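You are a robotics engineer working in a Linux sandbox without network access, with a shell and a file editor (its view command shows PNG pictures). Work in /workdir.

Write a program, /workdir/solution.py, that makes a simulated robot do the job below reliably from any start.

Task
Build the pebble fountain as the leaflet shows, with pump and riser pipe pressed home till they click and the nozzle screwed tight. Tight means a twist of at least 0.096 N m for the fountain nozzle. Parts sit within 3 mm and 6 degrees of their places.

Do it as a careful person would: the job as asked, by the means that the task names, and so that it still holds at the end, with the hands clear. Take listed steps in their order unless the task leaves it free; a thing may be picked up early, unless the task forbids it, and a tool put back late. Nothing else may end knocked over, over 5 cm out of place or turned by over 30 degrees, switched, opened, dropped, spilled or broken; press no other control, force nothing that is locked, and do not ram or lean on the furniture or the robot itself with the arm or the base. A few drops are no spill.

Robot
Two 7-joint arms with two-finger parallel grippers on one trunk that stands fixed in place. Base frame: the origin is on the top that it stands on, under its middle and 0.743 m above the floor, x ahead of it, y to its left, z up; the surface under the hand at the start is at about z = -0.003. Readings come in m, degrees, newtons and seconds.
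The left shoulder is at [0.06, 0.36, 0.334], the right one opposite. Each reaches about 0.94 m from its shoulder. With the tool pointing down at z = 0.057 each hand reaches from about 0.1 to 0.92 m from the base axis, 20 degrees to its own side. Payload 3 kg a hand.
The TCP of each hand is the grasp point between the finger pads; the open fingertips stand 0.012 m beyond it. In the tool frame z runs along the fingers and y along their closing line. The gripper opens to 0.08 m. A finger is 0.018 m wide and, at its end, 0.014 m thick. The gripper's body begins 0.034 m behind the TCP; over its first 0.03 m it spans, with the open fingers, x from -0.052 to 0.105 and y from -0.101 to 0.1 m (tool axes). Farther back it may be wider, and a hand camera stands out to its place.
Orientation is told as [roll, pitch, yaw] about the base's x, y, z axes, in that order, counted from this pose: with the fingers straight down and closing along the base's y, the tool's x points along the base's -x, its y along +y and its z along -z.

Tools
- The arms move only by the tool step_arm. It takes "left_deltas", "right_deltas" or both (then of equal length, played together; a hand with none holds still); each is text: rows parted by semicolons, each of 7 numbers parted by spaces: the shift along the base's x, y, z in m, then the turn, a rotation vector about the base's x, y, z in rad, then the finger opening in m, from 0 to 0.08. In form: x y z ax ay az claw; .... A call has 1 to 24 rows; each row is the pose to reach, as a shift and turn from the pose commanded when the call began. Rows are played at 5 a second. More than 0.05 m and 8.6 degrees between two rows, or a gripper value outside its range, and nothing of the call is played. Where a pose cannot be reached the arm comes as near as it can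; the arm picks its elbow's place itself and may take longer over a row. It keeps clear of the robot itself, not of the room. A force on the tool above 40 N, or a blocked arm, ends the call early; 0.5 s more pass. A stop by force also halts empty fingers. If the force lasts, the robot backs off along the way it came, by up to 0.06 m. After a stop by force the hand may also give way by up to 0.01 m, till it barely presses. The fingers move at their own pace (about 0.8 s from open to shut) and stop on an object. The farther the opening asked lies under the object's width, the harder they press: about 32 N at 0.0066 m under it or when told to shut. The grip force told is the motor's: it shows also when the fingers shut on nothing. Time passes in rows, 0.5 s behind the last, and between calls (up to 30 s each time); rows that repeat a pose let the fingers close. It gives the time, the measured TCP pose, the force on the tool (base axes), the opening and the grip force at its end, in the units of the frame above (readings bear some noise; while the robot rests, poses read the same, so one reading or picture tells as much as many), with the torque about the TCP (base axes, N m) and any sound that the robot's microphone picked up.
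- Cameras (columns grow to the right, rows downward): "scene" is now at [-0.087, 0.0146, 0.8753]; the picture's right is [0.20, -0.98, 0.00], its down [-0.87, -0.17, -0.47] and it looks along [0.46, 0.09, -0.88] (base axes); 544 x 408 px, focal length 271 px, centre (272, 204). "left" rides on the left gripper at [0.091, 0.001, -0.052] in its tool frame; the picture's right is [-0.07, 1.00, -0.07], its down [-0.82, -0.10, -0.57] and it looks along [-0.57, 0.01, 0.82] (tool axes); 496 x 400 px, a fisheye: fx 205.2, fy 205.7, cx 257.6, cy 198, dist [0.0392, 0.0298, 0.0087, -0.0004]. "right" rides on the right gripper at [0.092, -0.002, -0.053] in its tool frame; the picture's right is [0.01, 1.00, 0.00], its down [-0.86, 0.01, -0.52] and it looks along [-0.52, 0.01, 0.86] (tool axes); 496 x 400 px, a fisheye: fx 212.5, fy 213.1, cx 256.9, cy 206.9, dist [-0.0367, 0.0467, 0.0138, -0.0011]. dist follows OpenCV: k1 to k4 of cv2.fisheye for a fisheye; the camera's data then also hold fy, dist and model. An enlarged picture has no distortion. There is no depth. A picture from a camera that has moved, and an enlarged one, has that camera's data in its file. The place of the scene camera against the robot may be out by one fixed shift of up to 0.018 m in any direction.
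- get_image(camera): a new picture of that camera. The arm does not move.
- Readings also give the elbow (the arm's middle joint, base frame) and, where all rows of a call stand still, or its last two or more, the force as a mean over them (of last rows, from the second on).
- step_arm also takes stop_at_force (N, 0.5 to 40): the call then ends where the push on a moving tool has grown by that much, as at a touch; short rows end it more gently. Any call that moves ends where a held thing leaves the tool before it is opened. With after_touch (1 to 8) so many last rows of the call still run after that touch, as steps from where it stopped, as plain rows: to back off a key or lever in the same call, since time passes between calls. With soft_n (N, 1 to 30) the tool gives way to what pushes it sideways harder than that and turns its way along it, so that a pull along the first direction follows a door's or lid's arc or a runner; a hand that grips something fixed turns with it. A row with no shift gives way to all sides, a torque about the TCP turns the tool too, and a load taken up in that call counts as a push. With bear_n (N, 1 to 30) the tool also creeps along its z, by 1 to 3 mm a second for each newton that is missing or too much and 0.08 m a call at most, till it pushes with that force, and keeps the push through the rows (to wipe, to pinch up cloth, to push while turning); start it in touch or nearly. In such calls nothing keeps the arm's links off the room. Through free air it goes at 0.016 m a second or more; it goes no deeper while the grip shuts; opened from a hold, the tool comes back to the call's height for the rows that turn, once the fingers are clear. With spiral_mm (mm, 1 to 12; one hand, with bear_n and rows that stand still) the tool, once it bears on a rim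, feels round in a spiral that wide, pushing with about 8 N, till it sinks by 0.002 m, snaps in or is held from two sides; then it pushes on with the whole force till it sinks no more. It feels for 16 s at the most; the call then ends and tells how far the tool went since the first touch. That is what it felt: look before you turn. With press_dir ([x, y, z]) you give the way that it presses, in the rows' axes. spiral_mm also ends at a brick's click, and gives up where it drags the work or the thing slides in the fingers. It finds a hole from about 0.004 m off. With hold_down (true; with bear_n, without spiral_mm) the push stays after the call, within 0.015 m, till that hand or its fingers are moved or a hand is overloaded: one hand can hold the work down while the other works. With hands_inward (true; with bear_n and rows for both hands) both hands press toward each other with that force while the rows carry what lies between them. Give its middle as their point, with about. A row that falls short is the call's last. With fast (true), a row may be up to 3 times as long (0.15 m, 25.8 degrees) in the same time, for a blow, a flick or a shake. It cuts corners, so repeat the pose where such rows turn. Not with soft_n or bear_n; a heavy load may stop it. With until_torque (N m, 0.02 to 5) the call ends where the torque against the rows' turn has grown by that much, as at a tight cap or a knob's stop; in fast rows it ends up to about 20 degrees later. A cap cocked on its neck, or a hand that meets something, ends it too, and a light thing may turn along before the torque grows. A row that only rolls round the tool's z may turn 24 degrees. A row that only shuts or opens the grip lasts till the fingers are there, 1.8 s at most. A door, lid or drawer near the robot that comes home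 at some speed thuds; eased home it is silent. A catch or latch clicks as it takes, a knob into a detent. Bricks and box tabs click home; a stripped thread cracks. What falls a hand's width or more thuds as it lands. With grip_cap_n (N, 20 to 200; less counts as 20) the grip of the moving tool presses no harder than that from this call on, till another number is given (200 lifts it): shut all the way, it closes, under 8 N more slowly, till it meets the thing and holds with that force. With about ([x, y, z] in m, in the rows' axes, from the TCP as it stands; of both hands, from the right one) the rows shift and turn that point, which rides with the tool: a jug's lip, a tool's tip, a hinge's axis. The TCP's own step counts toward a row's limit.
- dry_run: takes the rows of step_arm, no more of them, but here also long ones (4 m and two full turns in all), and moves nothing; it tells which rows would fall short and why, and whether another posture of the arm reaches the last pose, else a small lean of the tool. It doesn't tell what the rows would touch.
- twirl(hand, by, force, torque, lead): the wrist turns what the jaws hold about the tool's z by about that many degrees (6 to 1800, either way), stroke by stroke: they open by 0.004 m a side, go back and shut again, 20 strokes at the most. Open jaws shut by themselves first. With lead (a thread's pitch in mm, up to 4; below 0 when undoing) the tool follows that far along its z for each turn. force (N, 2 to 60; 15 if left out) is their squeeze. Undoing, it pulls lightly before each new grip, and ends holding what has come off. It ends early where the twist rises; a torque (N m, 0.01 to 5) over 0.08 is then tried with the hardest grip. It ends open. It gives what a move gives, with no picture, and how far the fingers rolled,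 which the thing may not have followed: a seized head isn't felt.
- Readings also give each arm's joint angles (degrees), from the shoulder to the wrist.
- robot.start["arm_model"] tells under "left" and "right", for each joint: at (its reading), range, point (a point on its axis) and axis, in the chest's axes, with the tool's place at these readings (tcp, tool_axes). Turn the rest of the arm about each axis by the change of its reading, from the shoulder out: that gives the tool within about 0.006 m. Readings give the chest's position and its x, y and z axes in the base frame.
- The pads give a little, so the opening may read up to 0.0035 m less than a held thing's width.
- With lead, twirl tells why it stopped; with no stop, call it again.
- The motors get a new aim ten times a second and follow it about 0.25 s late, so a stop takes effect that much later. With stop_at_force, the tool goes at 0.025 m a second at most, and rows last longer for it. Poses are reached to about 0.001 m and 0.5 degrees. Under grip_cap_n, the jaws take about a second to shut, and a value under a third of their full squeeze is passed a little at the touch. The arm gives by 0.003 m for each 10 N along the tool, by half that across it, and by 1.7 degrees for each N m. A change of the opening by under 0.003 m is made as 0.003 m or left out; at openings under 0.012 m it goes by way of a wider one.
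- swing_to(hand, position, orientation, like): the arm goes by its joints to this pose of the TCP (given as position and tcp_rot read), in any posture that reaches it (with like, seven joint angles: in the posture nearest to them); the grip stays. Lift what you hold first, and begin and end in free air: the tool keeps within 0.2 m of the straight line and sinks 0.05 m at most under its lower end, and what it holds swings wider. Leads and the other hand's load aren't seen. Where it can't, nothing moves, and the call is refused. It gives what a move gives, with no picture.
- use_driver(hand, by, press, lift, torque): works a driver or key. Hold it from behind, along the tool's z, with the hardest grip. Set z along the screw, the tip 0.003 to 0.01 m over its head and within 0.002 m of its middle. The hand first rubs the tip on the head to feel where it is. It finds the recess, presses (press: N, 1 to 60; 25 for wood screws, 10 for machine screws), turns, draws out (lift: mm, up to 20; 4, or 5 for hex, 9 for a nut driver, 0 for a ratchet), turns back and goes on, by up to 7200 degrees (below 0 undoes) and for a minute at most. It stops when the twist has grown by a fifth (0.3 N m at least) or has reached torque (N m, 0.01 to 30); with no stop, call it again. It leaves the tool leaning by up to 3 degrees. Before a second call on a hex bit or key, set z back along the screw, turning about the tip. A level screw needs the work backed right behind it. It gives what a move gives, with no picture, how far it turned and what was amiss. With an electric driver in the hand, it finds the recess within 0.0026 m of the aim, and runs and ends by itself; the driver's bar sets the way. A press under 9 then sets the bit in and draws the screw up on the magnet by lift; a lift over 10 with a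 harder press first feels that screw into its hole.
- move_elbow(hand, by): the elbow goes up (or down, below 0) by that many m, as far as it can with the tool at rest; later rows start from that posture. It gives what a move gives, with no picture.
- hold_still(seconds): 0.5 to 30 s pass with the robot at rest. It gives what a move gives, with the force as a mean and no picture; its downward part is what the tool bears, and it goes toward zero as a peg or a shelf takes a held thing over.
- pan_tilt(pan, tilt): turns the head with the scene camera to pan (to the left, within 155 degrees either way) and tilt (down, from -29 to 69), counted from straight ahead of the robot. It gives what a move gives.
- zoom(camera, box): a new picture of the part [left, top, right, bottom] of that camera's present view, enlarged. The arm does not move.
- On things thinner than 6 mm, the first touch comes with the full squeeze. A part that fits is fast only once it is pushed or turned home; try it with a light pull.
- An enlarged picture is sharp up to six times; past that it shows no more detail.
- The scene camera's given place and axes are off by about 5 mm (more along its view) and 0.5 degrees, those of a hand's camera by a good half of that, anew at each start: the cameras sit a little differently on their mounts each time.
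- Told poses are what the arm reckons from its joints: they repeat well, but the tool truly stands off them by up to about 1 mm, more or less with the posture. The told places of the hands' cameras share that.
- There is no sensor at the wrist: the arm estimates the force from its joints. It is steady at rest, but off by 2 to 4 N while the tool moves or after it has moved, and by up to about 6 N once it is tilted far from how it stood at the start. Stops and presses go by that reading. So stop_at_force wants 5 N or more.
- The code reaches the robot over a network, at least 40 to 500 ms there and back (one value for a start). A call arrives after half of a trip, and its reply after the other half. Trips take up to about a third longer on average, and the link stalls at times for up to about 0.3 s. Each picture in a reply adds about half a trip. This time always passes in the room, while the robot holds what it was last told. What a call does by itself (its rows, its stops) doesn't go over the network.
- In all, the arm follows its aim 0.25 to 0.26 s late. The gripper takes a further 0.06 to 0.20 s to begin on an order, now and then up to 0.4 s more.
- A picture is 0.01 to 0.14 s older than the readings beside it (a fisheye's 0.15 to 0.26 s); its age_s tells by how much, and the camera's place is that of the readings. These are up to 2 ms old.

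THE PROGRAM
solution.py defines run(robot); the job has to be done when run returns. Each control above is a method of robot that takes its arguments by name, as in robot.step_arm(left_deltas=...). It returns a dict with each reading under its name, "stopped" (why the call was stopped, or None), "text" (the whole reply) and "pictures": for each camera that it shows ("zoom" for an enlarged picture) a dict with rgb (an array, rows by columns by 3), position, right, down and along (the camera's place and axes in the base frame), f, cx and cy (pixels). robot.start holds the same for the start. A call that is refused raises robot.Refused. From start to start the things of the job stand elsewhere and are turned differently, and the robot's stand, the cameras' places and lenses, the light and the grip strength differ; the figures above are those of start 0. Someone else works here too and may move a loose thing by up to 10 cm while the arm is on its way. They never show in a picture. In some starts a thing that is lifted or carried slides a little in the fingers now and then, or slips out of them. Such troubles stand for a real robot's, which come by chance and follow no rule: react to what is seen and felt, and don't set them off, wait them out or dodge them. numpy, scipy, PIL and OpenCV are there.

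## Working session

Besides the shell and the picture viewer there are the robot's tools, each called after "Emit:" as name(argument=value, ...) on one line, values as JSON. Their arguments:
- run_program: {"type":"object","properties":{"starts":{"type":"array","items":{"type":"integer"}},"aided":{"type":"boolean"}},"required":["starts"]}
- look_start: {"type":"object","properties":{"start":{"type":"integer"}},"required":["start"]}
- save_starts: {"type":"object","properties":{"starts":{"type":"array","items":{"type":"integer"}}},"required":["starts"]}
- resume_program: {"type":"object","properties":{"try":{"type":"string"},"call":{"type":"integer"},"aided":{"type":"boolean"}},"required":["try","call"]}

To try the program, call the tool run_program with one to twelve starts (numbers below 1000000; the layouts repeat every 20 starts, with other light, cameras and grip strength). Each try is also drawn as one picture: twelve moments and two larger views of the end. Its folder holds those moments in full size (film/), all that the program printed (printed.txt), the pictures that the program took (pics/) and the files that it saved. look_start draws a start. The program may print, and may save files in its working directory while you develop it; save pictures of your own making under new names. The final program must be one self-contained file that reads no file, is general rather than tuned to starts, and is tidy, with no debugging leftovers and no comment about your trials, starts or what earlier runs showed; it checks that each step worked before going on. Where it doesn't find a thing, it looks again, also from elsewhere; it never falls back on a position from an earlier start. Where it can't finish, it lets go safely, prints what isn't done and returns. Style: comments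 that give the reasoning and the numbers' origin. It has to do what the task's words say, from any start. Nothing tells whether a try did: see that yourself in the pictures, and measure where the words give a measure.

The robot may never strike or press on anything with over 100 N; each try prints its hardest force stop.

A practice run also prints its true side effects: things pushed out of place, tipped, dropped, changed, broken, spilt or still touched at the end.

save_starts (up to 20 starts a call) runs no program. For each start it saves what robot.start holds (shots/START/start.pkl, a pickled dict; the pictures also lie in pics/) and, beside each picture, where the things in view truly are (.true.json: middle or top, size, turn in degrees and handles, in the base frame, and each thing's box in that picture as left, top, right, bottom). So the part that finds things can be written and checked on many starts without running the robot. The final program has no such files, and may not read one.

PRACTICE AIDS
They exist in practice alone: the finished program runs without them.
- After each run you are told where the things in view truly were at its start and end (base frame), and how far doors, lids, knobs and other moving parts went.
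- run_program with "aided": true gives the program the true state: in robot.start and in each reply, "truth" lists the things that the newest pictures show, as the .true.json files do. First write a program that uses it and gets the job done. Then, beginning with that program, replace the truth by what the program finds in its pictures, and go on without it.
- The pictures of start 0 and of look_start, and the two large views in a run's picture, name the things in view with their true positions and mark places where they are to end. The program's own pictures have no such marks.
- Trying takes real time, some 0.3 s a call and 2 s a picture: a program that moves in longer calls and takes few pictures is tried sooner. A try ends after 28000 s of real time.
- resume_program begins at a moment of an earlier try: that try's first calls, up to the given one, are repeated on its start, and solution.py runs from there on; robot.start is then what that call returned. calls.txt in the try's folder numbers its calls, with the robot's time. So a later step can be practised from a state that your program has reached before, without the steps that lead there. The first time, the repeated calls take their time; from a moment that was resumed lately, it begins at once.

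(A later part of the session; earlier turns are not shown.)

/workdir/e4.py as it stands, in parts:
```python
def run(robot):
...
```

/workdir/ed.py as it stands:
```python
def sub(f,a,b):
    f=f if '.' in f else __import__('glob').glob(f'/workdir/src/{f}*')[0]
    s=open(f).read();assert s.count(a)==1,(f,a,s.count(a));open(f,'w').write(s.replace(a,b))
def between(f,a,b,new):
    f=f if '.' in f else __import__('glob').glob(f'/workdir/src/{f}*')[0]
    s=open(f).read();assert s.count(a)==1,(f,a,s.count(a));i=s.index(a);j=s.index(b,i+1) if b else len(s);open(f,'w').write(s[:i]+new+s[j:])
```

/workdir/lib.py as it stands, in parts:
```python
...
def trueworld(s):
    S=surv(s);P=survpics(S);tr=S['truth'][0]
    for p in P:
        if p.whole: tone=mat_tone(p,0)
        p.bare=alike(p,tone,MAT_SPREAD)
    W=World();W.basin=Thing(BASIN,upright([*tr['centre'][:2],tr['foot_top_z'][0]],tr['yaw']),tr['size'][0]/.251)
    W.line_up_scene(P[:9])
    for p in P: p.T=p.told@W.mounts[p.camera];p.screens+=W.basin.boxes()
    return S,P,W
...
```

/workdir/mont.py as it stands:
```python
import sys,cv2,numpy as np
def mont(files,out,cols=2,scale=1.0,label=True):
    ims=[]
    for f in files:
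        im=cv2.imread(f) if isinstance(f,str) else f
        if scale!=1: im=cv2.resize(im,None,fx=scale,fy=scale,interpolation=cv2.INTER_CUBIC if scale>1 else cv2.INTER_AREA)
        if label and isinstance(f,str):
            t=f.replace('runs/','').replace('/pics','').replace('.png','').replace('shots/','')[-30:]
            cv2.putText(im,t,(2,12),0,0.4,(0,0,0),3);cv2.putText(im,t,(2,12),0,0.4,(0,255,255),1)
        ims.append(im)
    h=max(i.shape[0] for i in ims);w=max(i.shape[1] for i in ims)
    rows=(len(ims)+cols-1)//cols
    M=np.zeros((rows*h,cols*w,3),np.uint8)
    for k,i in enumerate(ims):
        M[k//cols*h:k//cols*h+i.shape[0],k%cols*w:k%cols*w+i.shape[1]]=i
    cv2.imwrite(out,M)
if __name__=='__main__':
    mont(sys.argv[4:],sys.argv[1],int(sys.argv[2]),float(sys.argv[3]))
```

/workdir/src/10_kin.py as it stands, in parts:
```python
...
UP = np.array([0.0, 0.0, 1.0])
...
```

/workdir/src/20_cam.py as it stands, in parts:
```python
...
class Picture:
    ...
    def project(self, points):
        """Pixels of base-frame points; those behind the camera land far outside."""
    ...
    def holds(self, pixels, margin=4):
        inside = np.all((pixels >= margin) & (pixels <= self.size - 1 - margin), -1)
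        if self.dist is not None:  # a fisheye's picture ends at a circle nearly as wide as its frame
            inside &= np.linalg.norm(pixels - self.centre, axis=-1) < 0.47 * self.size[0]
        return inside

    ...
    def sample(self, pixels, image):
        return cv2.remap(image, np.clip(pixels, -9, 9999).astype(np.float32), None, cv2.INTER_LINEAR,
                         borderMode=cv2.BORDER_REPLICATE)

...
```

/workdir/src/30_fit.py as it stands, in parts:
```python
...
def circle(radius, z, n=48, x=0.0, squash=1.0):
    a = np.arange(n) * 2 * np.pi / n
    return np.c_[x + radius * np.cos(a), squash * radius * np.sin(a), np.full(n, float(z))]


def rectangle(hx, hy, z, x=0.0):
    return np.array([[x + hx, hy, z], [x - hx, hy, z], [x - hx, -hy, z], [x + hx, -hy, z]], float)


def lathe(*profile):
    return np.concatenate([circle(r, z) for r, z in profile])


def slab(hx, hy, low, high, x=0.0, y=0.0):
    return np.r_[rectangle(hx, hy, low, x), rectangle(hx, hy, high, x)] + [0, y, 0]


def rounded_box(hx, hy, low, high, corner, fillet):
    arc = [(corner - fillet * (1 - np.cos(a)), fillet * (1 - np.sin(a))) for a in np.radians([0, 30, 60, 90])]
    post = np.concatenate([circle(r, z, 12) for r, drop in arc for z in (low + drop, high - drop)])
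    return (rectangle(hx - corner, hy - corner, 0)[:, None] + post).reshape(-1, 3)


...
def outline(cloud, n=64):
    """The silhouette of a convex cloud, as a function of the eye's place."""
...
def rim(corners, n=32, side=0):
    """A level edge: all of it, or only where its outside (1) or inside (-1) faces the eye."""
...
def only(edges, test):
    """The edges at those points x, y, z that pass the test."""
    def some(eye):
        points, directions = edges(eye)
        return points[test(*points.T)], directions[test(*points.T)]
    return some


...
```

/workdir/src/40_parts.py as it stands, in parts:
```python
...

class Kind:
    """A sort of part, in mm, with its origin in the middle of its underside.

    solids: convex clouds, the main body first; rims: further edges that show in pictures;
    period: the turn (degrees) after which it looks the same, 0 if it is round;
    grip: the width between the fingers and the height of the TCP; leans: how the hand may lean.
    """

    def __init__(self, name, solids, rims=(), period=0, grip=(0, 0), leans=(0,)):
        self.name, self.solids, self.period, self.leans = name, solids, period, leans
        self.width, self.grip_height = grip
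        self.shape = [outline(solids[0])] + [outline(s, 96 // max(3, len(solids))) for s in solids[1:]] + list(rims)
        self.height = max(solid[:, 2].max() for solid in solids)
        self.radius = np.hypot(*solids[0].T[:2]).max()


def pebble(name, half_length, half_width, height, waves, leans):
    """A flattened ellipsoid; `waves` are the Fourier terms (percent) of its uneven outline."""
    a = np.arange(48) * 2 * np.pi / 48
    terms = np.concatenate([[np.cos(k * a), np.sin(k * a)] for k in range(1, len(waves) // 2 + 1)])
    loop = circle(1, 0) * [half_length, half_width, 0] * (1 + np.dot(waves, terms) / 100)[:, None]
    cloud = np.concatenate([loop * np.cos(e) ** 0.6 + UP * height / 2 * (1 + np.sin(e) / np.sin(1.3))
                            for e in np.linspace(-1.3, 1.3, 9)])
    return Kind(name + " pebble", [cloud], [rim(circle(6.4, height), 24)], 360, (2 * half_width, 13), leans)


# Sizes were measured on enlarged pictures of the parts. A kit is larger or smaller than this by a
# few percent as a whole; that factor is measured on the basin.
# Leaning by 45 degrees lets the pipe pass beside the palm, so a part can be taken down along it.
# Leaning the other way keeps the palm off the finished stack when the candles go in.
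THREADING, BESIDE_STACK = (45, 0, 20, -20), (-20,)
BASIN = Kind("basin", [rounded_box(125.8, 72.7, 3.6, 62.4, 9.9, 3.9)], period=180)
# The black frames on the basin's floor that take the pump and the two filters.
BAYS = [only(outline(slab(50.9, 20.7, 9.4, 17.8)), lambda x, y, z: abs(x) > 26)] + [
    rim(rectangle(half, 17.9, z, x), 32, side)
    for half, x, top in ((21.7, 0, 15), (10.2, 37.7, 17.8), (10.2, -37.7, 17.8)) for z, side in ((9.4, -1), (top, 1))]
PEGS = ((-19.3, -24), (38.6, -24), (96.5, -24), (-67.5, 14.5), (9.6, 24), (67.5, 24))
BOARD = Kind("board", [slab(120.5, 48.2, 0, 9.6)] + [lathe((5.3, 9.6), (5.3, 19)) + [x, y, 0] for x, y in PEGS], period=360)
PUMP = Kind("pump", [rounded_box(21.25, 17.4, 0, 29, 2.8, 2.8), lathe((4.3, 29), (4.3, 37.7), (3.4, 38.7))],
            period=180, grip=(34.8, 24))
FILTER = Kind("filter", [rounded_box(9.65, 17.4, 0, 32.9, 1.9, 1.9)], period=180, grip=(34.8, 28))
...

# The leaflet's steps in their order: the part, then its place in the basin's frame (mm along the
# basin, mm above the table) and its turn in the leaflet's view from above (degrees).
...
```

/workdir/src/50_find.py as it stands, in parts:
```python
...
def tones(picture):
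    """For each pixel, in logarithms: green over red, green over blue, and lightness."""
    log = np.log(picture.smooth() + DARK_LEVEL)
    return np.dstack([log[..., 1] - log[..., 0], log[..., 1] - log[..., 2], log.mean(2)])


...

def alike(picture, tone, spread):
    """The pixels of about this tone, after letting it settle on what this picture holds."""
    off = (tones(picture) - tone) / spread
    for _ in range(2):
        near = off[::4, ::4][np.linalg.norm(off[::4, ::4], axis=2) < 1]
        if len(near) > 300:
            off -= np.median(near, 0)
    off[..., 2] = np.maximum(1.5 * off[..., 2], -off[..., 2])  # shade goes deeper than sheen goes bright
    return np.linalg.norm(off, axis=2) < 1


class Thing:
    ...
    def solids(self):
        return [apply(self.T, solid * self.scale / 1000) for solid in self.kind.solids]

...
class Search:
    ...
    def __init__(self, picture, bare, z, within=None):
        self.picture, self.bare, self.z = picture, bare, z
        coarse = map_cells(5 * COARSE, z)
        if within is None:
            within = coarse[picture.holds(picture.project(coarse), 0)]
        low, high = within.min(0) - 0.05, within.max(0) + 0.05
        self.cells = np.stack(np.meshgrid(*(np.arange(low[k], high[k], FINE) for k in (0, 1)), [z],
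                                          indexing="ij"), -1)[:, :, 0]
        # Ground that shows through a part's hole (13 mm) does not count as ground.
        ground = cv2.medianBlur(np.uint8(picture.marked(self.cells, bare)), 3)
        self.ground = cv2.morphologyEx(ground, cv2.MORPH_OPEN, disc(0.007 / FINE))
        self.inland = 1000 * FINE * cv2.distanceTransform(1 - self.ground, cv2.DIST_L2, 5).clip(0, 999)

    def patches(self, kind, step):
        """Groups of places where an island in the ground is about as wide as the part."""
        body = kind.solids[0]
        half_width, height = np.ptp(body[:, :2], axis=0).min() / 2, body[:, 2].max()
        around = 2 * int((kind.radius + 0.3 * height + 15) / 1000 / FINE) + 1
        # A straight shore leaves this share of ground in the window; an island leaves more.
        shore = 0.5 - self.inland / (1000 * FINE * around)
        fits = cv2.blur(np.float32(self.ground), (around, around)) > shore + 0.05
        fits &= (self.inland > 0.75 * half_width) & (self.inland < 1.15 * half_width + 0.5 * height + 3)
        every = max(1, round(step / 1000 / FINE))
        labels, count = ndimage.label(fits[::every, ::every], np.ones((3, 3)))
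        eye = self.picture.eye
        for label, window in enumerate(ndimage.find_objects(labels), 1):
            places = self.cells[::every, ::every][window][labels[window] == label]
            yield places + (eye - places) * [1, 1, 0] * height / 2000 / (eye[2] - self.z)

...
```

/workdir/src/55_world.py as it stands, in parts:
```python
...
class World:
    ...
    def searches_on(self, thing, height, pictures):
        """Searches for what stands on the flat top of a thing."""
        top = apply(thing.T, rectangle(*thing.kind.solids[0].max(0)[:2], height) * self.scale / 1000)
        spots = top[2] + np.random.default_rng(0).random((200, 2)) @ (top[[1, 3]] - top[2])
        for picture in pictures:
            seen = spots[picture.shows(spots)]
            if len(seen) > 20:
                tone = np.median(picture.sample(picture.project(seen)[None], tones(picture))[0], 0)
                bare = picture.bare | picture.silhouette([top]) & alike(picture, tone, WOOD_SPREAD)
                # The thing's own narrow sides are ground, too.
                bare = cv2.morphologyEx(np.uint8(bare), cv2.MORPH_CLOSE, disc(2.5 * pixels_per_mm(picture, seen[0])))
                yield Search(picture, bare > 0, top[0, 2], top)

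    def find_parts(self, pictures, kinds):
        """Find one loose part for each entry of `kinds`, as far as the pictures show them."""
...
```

View /workdir/tmp/a.png

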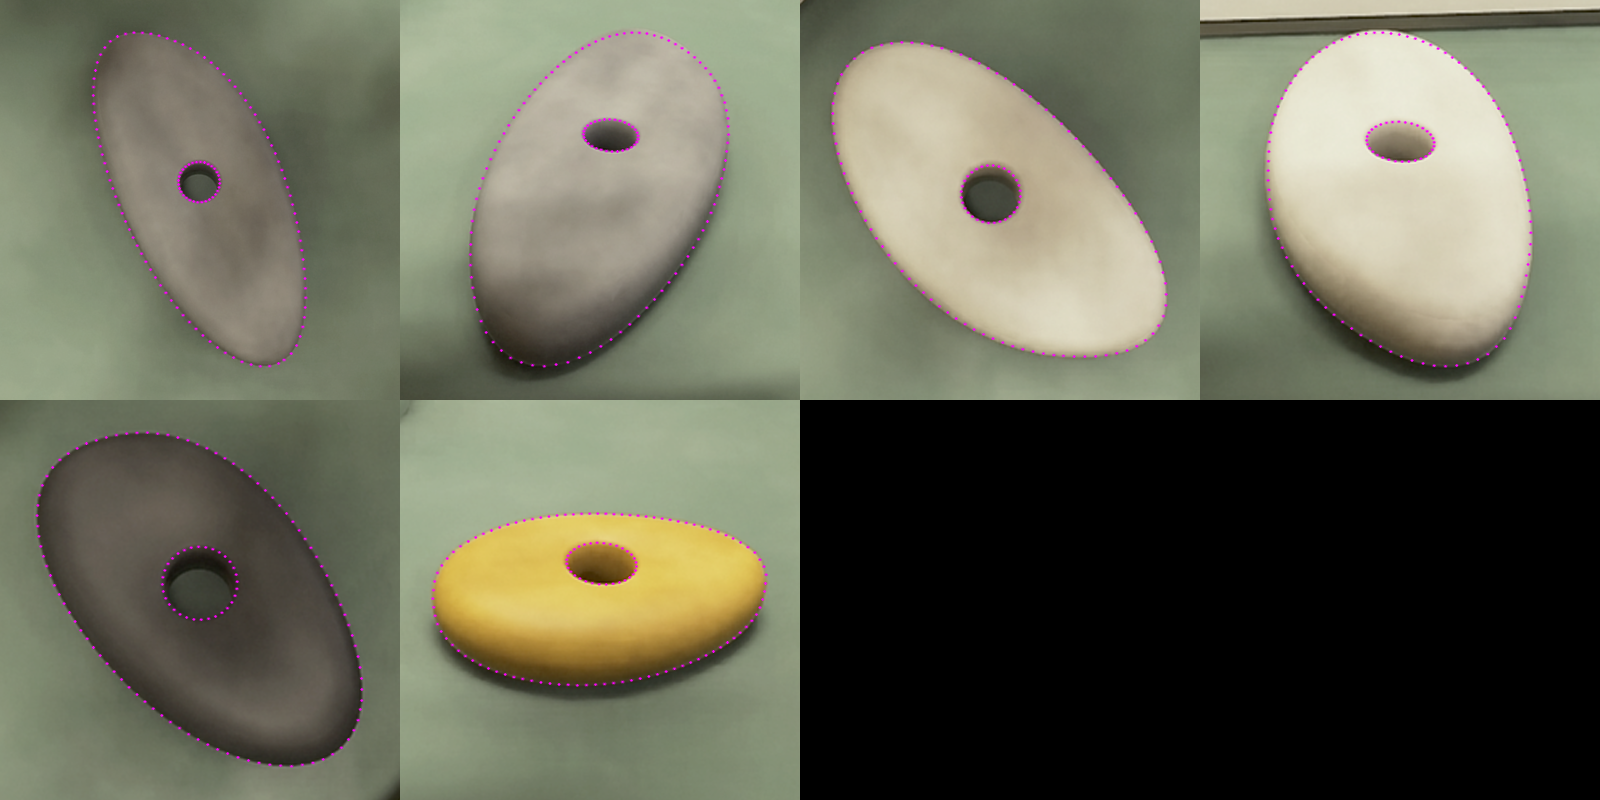

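```bash
cd /workdir && python3 - <<'E'
from ed import *
between('40','class Kind','# The leaflet','''class Kind:
    """A sort of part, in mm, with its origin in the middle of its underside.

    solids: convex clouds, the main body first; rims: further edges that show in pictures;
    period: the turn (degrees) after which it looks the same, 0 if it is round;
    grip: the height of the TCP when it is taken from above; leans: how the hand may lean to fit it.
    """

    def __init__(self, name, colour, solids, rims=(), period=0, grip=13, leans=(0,)):
        self.name, self.colour, self.solids = name, np.array(colour).T, solids
        self.period, self.grip, self.leans = period, grip, leans
        self.shape = [outline(solids[0])] + [outline(s, 96 // max(3, len(solids))) for s in solids[1:]] + list(rims)
        self.height = max(solid[:, 2].max() for solid in solids)
        self.radius = np.hypot(*solids[0].T[:2]).max()


def pebble(name, colour, half_length, half_width, height, waves):
    """A blunt ellipsoid with a hole; `waves` are the 3rd and 4th harmonics (percent) of its outline."""
    a = np.arange(48) * 2 * np.pi / 48
    uneven = 1 + np.dot(waves, [np.cos(3 * a), np.sin(3 * a), np.cos(4 * a), np.sin(4 * a)]) / 100
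    loop = circle(1, 0) * [half_length, half_width, 0] * uneven[:, None]
    cloud = np.concatenate([loop * (1 - v**4) ** 0.2 + UP * height * (1 + v) / 2
                            for v in np.sin(np.linspace(-1.45, 1.45, 13))])
    return Kind(name + " pebble", colour, [cloud], [rim(circle(6.45, height - 0.3))], 360, leans=THREADING)


# Colours are ranges of a part's tones (see `tones`) less the mat's, which takes out the light.
ANY = (-9, 9)
PALE, STONE, DARK = ([(-0.35, 0.15), (-0.35, 0.2), lightness] for lightness in ((0, 9), (-0.5, 0.65), (-9, 0.1)))
BLUE, BRICK, OCHRE = [ANY, (-9, -0.25), ANY], [(-9, -0.4), ANY, ANY], [ANY, (0.2, 9), ANY]
WOOD, METAL = [(-9, -0.05), (-0.05, 9), (-0.2, 9)], [ANY, ANY, ANY]

# Leaning by 45 degrees lets the pipe pass beside the palm, so a part can be taken down along it.
# Leaning the other way keeps the palm off the finished stack when the candles go in.
THREADING, BESIDE_STACK = (45, 0, 20, -20), (-20,)

# Sizes were measured on enlarged pictures of the parts. A kit is larger or smaller than this by a
# few percent as a whole; that factor is measured on the basin.
BASIN = Kind("basin", PALE, [rounded_box(125.8, 72.7, 3.6, 62.4, 9.9, 3.9)], period=180)
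# The black frames on the basin's floor that take the pump and the two filters.
BAYS = [only(outline(slab(50.9, 20.7, 9.4, 17.8)), lambda x, y, z: abs(x) > 26)] + [
    rim(rectangle(half, 17.9, z, x), 32, side)
    for half, x, top in ((21.7, 0, 15), (10.2, 37.7, 17.8), (10.2, -37.7, 17.8)) for z, side in ((9.4, -1), (top, 1))]
PEGS = ((-19.3, -24), (38.6, -24), (96.5, -24), (-67.5, 14.5), (9.6, 24), (67.5, 24))
BOARD = Kind("board", WOOD, [slab(120.5, 48.2, 0, 9.6)] + [lathe((5.3, 9.6), (5.3, 19)) + [x, y, 0] for x, y in PEGS],
             period=360)
PUMP = Kind("pump", DARK, [rounded_box(21.25, 17.4, 0, 29, 2.8, 2.8), lathe((4.3, 29), (4.3, 37.7), (3.4, 38.7))],
            period=180, grip=24)
FILTER = Kind("filter", BLUE, [rounded_box(9.65, 17.4, 0, 32.9, 1.9, 1.9)], period=180, grip=28)
PIPE = Kind("pipe", METAL, [lathe((7.65, 0), (7.65, 11.7)), lathe((5.8, 12), (5.8, 161.8), (4.6, 163.8)),
                            lathe((3.8, 165), (3.8, 172), (3.1, 173))], grip=152)
DECK = Kind("deck", DARK, [slab(117.3, 64.2, 0, 3.9), lathe((14.4, 3.9), (14.4, 19.3))], [rim(circle(6.3, 19.3))],
            180, 20.5, (45,))
RING = Kind("ring", METAL, [lathe((9.8, 0), (10.6, 0.8), (10.6, 10.8), (9.8, 11.6))], [rim(circle(6.3, 11.6))],
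            leans=THREADING)
NOZZLE = Kind("nozzle", METAL, [lathe((12, 0), (12.5, 0.5), (12.5, 13.3)), lathe((8.7, 22.8), (8.7, 23.3))],
              [rim(circle(7.2, 23.3), 16)], grip=14)
CUP = Kind("cup", METAL, [lathe((22.55, 0), (22.55, 12.6))], [rim(circle(19.2, 12.6))], grip=19, leans=BESIDE_STACK)
LIGHT = Kind("tea light", PALE, [lathe((18.4, 0), (18.4, 15.4))], [rim(circle(18.4, 15.4), 32, 1)],
             grip=22, leans=BESIDE_STACK)
GREY = pebble("grey", STONE, 59.6, 26.8, 17.4, (2, -2.2, 0.4, 1.3))
RED = pebble("red", BRICK, 52, 25.5, 17.4, (3.3, -0.3, -1.3, -0.3))
WHITE = pebble("white", PALE, 44.4, 23.8, 16.4, (0.4, 3.2, 0.2, 1.2))
BLACK = pebble("black", DARK, 38.1, 22.2, 16.4, (-2.7, 1.5, -0.2, 1.3))
YELLOW = pebble("yellow", OCHRE, 31.8, 20.4, 15.4, (-3, -1.2, 1, 0))

''')
sub('50','''def alike(picture, tone, spread):
    """The pixels of about this tone, after letting it settle on what this picture holds."""
    off = (tones(picture) - tone) / spread
    for _ in range(2):
        near = off[::4, ::4][np.linalg.norm(off[::4, ::4], axis=2) < 1]
        if len(near) > 300:
            off -= np.median(near, 0)
    off[..., 2] = np.maximum(1.5 * off[..., 2], -off[..., 2])  # shade goes deeper than sheen goes bright
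    return np.linalg.norm(off, axis=2) < 1
''','''def against(picture, tone, spread):
    """The pixels' tones less a surface's, which first settles on this picture, and where they match it."""
    off = tones(picture) - tone
    for _ in range(2):
        near = off[::4, ::4][np.linalg.norm(off[::4, ::4] / spread, axis=2) < 1]
        if len(near) > 300:
            off -= np.median(near, 0)
    # Shade goes deeper than sheen goes bright.
    return off, np.linalg.norm(np.maximum(off * [1, 1, 1.5], -off) / spread, axis=2) < 1
''')
sub('55','alike(picture, tone, WOOD_SPREAD)','against(picture, tone, WOOD_SPREAD)[1]')
sub('lib.py','p.bare=alike(p,tone,MAT_SPREAD)','p.tints,p.bare=against(p,tone,MAT_SPREAD)')
sub('50','''        self.inland = ''','''        self.tints = picture.sample(picture.project(self.cells), picture.tints)
        self.inland = ''')
sub('50','''        every = max(''','''        coloured = np.all((self.tints > kind.colour[0]) & (self.tints < kind.colour[1]), 2)
        fits &= cv2.blur(np.float32(coloured), (int(half_width / 500 / FINE),) * 2) > 0.3
        every = max(''')
E
cat > t7.py <<'E'
exec(open('lib.py').read())
import cProfile,pstats
S,P,W=trueworld(43)
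cProfile.run('W.find_parts(P,[st[0] for st in STEPS])','tmp/prof')
pstats.Stats('tmp/prof').sort_stats('cumtime').print_stats(18)
E
OPENBLAS_NUM_THREADS=1 python3 t7.py | tail -22 | cut -c1-130
```

```text
   ncalls  tottime  percall  cumtime  percall filename:lineno(function)
        1    0.000    0.000   33.025   33.025 {built-in method builtins.exec}
        1    0.001    0.001   33.025   33.025 <string>:1(<module>)
        1    0.003    0.003   33.024   33.024 src/55_world.py:58(find_parts)
9254/2117    0.009    0.000   29.633    0.014 {built-in method builtins.max}
      217    0.224    0.001   28.268    0.130 src/50_find.py:125(sightings)
      414    0.001    0.000   15.634    0.038 src/50_find.py:145(fit_either_way)
      912    0.005    0.000   15.630    0.017 src/50_find.py:148(<genexpr>)
      498    0.375    0.001   15.587    0.031 src/30_fit.py:120(__init__)
     2536    0.003    0.000   13.996    0.006 src/50_find.py:131(<genexpr>)
     1268    0.998    0.001   13.992    0.011 src/50_find.py:102(best_match)
     5693    0.267    0.000   13.594    0.002 src/30_fit.py:145(equations)
    19117    0.229    0.000    9.537    0.000 src/30_fit.py:67(model_edges)
    39812    0.773    0.000    7.839    0.000 src/30_fit.py:40(edges)
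   389428    7.531    0.000    7.531    0.000 {method 'reduce' of 'numpy.ufunc' objects}
     5705    1.096    0.000    7.026    0.001 src/20_cam.py:46(shows)
380604/322525    0.128    0.000    3.197    0.000 {built-in method builtins.sorted}
       11    0.000    0.000    3.088    0.281 src/55_world.py:62(<genexpr>)
```

```bash
cd /workdir && wc src/*.py && cat src/10_kin.py src/15_body.py
```

```text
  185   899  6710 src/10_kin.py
   91   639  4477 src/15_body.py
   84   436  3815 src/20_cam.py
  160  1043  7720 src/30_fit.py
   77   772  5132 src/40_parts.py
  149   960  7917 src/50_find.py
   81   429  4136 src/55_world.py
  827  5178 39907 total
import numpy as np
import cv2
from scipy import ndimage, optimize
from scipy.spatial import cKDTree
from scipy.spatial.transform import Rotation

UP = np.array([0.0, 0.0, 1.0])
FINGERS_DOWN = np.diag([-1.0, 1.0, -1.0])
HANDS = ("left", "right")


class Trouble(Exception):
    """A step did not work out; the caller may try it again."""


# ---------------------------------------------------------------- geometry

def unit(v):
    v = np.asarray(v, float)
    return v / np.maximum(np.linalg.norm(v, axis=-1, keepdims=True), 1e-12)


def first(row):
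    return row[0]


def wrap(angle, period=360.0):
    return (angle + period / 2) % period - period / 2


def turn(axis, degrees):
    """Rotation matrices about one axis, for any array of angles."""
    k = np.cross(np.eye(3), axis)
    a = np.radians(degrees)[..., None, None]
    return np.eye(3) + np.sin(a) * k + (1 - np.cos(a)) * (k @ k)


def pose(position=(0, 0, 0), rotation=np.eye(3)):
    T = np.eye(4)
    T[:3, :3], T[:3, 3] = rotation, position
    return T


def upright(position, yaw=0.0):
    return pose(position, turn(UP, yaw))


def shifted(T, by):
    return pose(T[:3, 3] + by, T[:3, :3])


def inverse(T):
    return pose(-T[:3, :3].T @ T[:3, 3], T[:3, :3].T)


def apply(T, points):
    return np.asarray(points, float) @ T[:3, :3].T + T[:3, 3]


def yaw_of(T):
    return np.degrees(np.arctan2(T[1, 0], T[0, 0]))


def tilt_of(T):
    return np.degrees(np.arccos(np.clip(T[2, 2], -1, 1)))


def rotvec(R):
    return Rotation.from_matrix(R).as_rotvec()


def from_rotvec(v):
    return Rotation.from_rotvec(v).as_matrix()


def tool_axes(yaw, lean=0.0):
    """Fingers down, leaning about their closing line; lean > 0 raises the camera's side."""
    return turn(UP, yaw) @ turn([0, 1, 0], lean) @ FINGERS_DOWN


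def angle_about(axis, u, v):
    """The angle about axis that takes u to v."""
    cos = np.sum(u * v, -1) - (u @ axis) * (v @ axis)
    return np.degrees(np.arctan2(np.cross(u, v) @ axis, cos))


def two_angles(a, b, u, v, branch):
    """Angles with turn(a) @ turn(b) @ u = v (Paden-Kahan 2); NaN where there are none."""
    u, v, ab, normal = unit(u), unit(v), a @ b, np.cross(a, b)
    s = (ab * (u @ b) - v @ a) / (ab * ab - 1)
    t = (ab * (v @ a) - u @ b) / (ab * ab - 1)
    rest = (1 - s * s - t * t - 2 * s * t * ab) / (normal @ normal)
    r = branch * np.sqrt(np.where(rest >= 0, rest, np.nan))
    between = s[..., None] * a + t[..., None] * b + r[..., None] * normal
    return angle_about(a, between, v), angle_about(b, u, between)


def rotate(R, v):
    return (R @ v[..., None])[..., 0]


def transposed(R):
    return np.swapaxes(R, -1, -2)


class Kinematics:
    """One arm's model, from robot.start["arm_model"]. Joint angles are in degrees."""

    def __init__(self, start, hand):
        model = start["arm_model"][hand]
        chest = np.array(start["chest position"])
        self.at = np.array(model["at"])
        self.low, self.high = np.array(model["range"]).T
        self.points = np.array(model["point"]) + chest
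        self.axes = unit(model["axis"])
        axes = Rotation.from_matrix(np.array(model["tool_axes"]).T).as_matrix()
        self.tool = pose(np.array(model["tcp"]) + chest, axes)
        self.shoulder = self.points[1]

    def forward(self, q):
        """Tool poses, joint points and joint axes for postures q (n by 7)."""
        q = np.atleast_2d(q)
        R, p = np.tile(np.eye(3), (len(q), 1, 1)), np.zeros((len(q), 3))
        points, axes = [], []
        for point, axis, angle in zip(self.points, self.axes, (q - self.at).T):
            points.append(R @ point + p)
            axes.append(R @ axis)
            R = R @ turn(axis, angle)
            p = points[-1] - R @ point
        T = np.tile(np.eye(4), (len(q), 1, 1))
        T[:, :3, :3], T[:, :3, 3] = R, p
        return T @ self.tool, np.stack(points, 1), np.stack(axes, 1)

    def jacobian(self, q):
        T, points, axes = self.forward(q)
        linear = np.cross(axes, T[:, None, :3, 3] - points)
        return T, transposed(np.concatenate([linear, axes], 2))

    def postures(self, T, step=6.0):
        """All postures that reach T, with the last joint sampled every `step` degrees."""
        a, shoulder, elbow, wrist = self.axes, self.shoulder, self.points[3], self.points[5]
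        t7 = np.arange(self.low[6] + 3, self.high[6] - 3, step) - self.at[6]
        G = T @ inverse(self.tool)
        R = G[:3, :3] @ turn(a[6], -t7)
        reach = apply(G, self.points[6]) + R @ (wrist - self.points[6]) - shoulder
        # The distance from shoulder to wrist sets the elbow; it keeps the side it bends to.
        upper, fore = shoulder - elbow, wrist - elbow
        cos = (upper @ upper + fore @ fore - np.sum(reach**2, 1))
        cos /= 2 * np.linalg.norm(upper) * np.linalg.norm(fore)
        bend = angle_about(a[3], upper, fore)
        t4 = np.sign(bend) * np.degrees(np.arccos(np.where(abs(cos) <= 1, cos, np.nan))) - bend
        R4 = turn(a[3], t4)
        found = []
        for wrist_branch in (1, -1):
            t5, t6 = two_angles(a[4], a[5], rotate(transposed(R), -reach),
                                transposed(R4) @ upper - fore, wrist_branch)
            R3 = R @ transposed(R4 @ turn(a[4], t5) @ turn(a[5], t6))
            for shoulder_branch in (1, -1):
                t1, t2 = two_angles(a[0], a[1], a[2], R3 @ a[2], shoulder_branch)
                rest = transposed(turn(a[0], t1) @ turn(a[1], t2)) @ R3
                t3 = angle_about(a[2], a[3], rest @ a[3])
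                found.append(np.stack([t1, t2, t3, t4, t5, t6, t7], 1))
        middle = (self.low + self.high) / 2
        q = np.concatenate(found)
        q = middle + wrap(q[np.isfinite(q).all(1)] + self.at - middle)
        return q[self.slack(q) > 1]

    def slack(self, q):
        """Degrees left to the nearest joint end."""
        return np.minimum(q - self.low, self.high - q).min(-1)

    def follow(self, q, by):
        """The postures after a straight shift of the tool with least joint motion; NaN if out of reach."""
        q = np.atleast_2d(q).copy()
        begin = self.forward(q)[0]
        steps = int(np.linalg.norm(by) / 0.02) + 1
        for k in range(1, steps + 3):
            T, J = self.jacobian(q)
            E = begin[:, :3, :3] @ transposed(T[:, :3, :3])
            twist = (E - transposed(E))[:, [2, 0, 1], [1, 2, 0]] / 2
            error = np.c_[begin[:, :3, 3] + np.multiply(by, min(k / steps, 1)) - T[:, :3, 3], twist]
            pull = np.linalg.solve(J @ transposed(J) + 1e-5 * np.eye(6), error[..., None])
            q += np.degrees((transposed(J) @ pull)[..., 0])
        q[np.linalg.norm(error, axis=1) > 0.002] = np.nan
        return q


# ---------------------------------------------------------------- the robot's body

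def box(x, y, z, pitch=0.0):
    """A box from its spans in mm, pitched about its middle: the map from the cube [-1, 1]^3 to metres."""
    spans = np.array([x, y, z]) / 1000
    return pose(spans.mean(1), turn([0, 1, 0], pitch) * np.ptp(spans, axis=1) / 2)


def skin(boxes, spacing):
    """Points on the faces of boxes, at most `spacing` apart."""
    found = []
    for B in boxes:
        counts = np.ceil(2 * np.linalg.norm(B[:3, :3], axis=0) / spacing).astype(int) + 1
        grid = np.stack(np.meshgrid(*(np.linspace(-1, 1, n) for n in counts)), -1).reshape(-1, 3)
        found.append(apply(B, grid[abs(grid).max(1) == 1]))
    return np.concatenate(found)


# The gripper in its tool frame: the data sheet's figures, refined on pictures of the hand.
PALM = [box((-22, 22), (-102, 102), (-50, -34)),
        box((-32, 32), (-104, 104), (-105, -50)),
        box((-45, 45), (-95, 95), (-145, -105)),        # wrist
        box((-53, -27), (-21, 21), (-81, -42)),         # housing opposite the camera
        box((22, 80), (-6, 6), (-91, -77), -24),        # camera stalk
        box((75, 100), (-14, 14), (-80, -45), -42)]     # camera
FINGER_TIP, FINGER_HALF_WIDTH, WIDEST = 0.012, 0.009, 0.08


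def fingers(opening):
    inner = 500 * opening
    return [B for side in (1, -1) for B in (
        box((-9, 9), (side * inner, side * (inner + 14)), (-6, 12)),
        box((-10.5, 10.5), (side * (inner + 5), side * (inner + 27)), (-40, -6)))]


def balls(centres, radius):
    """Spheres as rows of x, y, z and radius; `centres` lists arrays of equal shape."""
    centres = np.stack(centres, -2)
    return np.concatenate([centres, np.full(centres.shape[:-1] + (1,), radius)], -1)


HAND_BALLS = np.r_[balls([np.array([0, y, -0.07]) for y in np.linspace(-0.075, 0.075, 5)], 0.042),
                   balls([np.array([0, y, -0.125]) for y in (-0.05, 0, 0.05)], 0.048),
                   balls([np.array([x, 0, -0.065]) for x in (-0.035, 0.055, 0.087)], 0.025),
                   balls([np.array([0, y, -0.015]) for y in (-0.035, 0.035)], 0.02)]
# The post that carries the head: its foot, the plate on it and the pole, which leans back.
POST_BALLS = np.r_[balls([np.array([0, 0, z]) for z in (0.01, 0.04)], 0.052),
                   balls([np.array([x, 0, 0.09]) for x in (-0.06, -0.015, 0.03)], 0.034),
                   balls(list(np.linspace([0, 0, 0.12], [-0.17, 0, 0.85], 20)), 0.03),
                   balls([np.array([-0.12, 0, 0.88])], 0.1)]


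def stand_balls(shoulder):
    """The part of an arm that never moves, from the table up to the shoulder."""
    return np.r_[shoulder[:2], 0, 0] + np.array([
        [-0.005, 0, 0.02, 0.085], [-0.07, 0, 0.03, 0.1], [0, 0, 0.09, 0.07], [0, 0, 0.15, 0.065],
        [0, 0, 0.21, 0.065], [0, 0, 0.27, 0.075]])


def arm_balls(kinematics, q):
    """For postures q: the tool poses, and spheres round the upper arm, the forearm and the hand."""
    T, points, axes = kinematics.forward(q)
    p, a = np.swapaxes(points, 0, 1), np.swapaxes(axes, 0, 1)
    back = a[4] * np.sign(np.sum(a[4] * (p[3] - p[4]), 1, keepdims=True))
    upper = [balls([p[1] + s * a[1] for s in (-0.06, 0.06)], 0.068),
             balls([p[1] + s * (p[2] - p[1]) for s in (0.25, 0.45, 0.65, 0.85)], 0.067)]
    fore = [balls([p[3] + s * a[3] for s in (-0.05, 0.05)] + [p[4] + s * back for s in (0.2, 0.26, 0.32)], 0.062),
            balls([p[4] + s * back + t * a[5] for s in (0, 0.07, 0.14) for t in (-0.075, 0.075)], 0.05),
            balls([p[4]] + [p[6] - s * T[:, :3, 2] for s in (0.02, 0.07, 0.12)], 0.052)]
    hand = np.tile(HAND_BALLS, (len(T), 1, 1))
    hand[..., :3] = carried(T, HAND_BALLS[:, :3])
    return T, np.concatenate(upper, 1), np.concatenate(fore, 1), hand


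def carried(tools, points):
    """Tool-frame points under each of several tool poses."""
    return points @ transposed(tools[:, :3, :3]) + tools[:, None, :3, 3]


def gap(these, those):
    """The least distance between two sets of spheres, for each posture."""
    a, b = these[..., :3], those[..., :3]
    squared = np.sum(a * a, -1)[..., :, None] + np.sum(b * b, -1)[..., None, :] - 2 * a @ transposed(b)
    return (np.sqrt(abs(squared)) - these[..., :, None, 3] - those[..., None, :, 3]).min((-1, -2))


def cubes(spheres):
    """Boxes that hide about as much as the spheres do."""
    return [pose(ball[:3], 0.85 * ball[3] * np.eye(3)) for ball in spheres]
```

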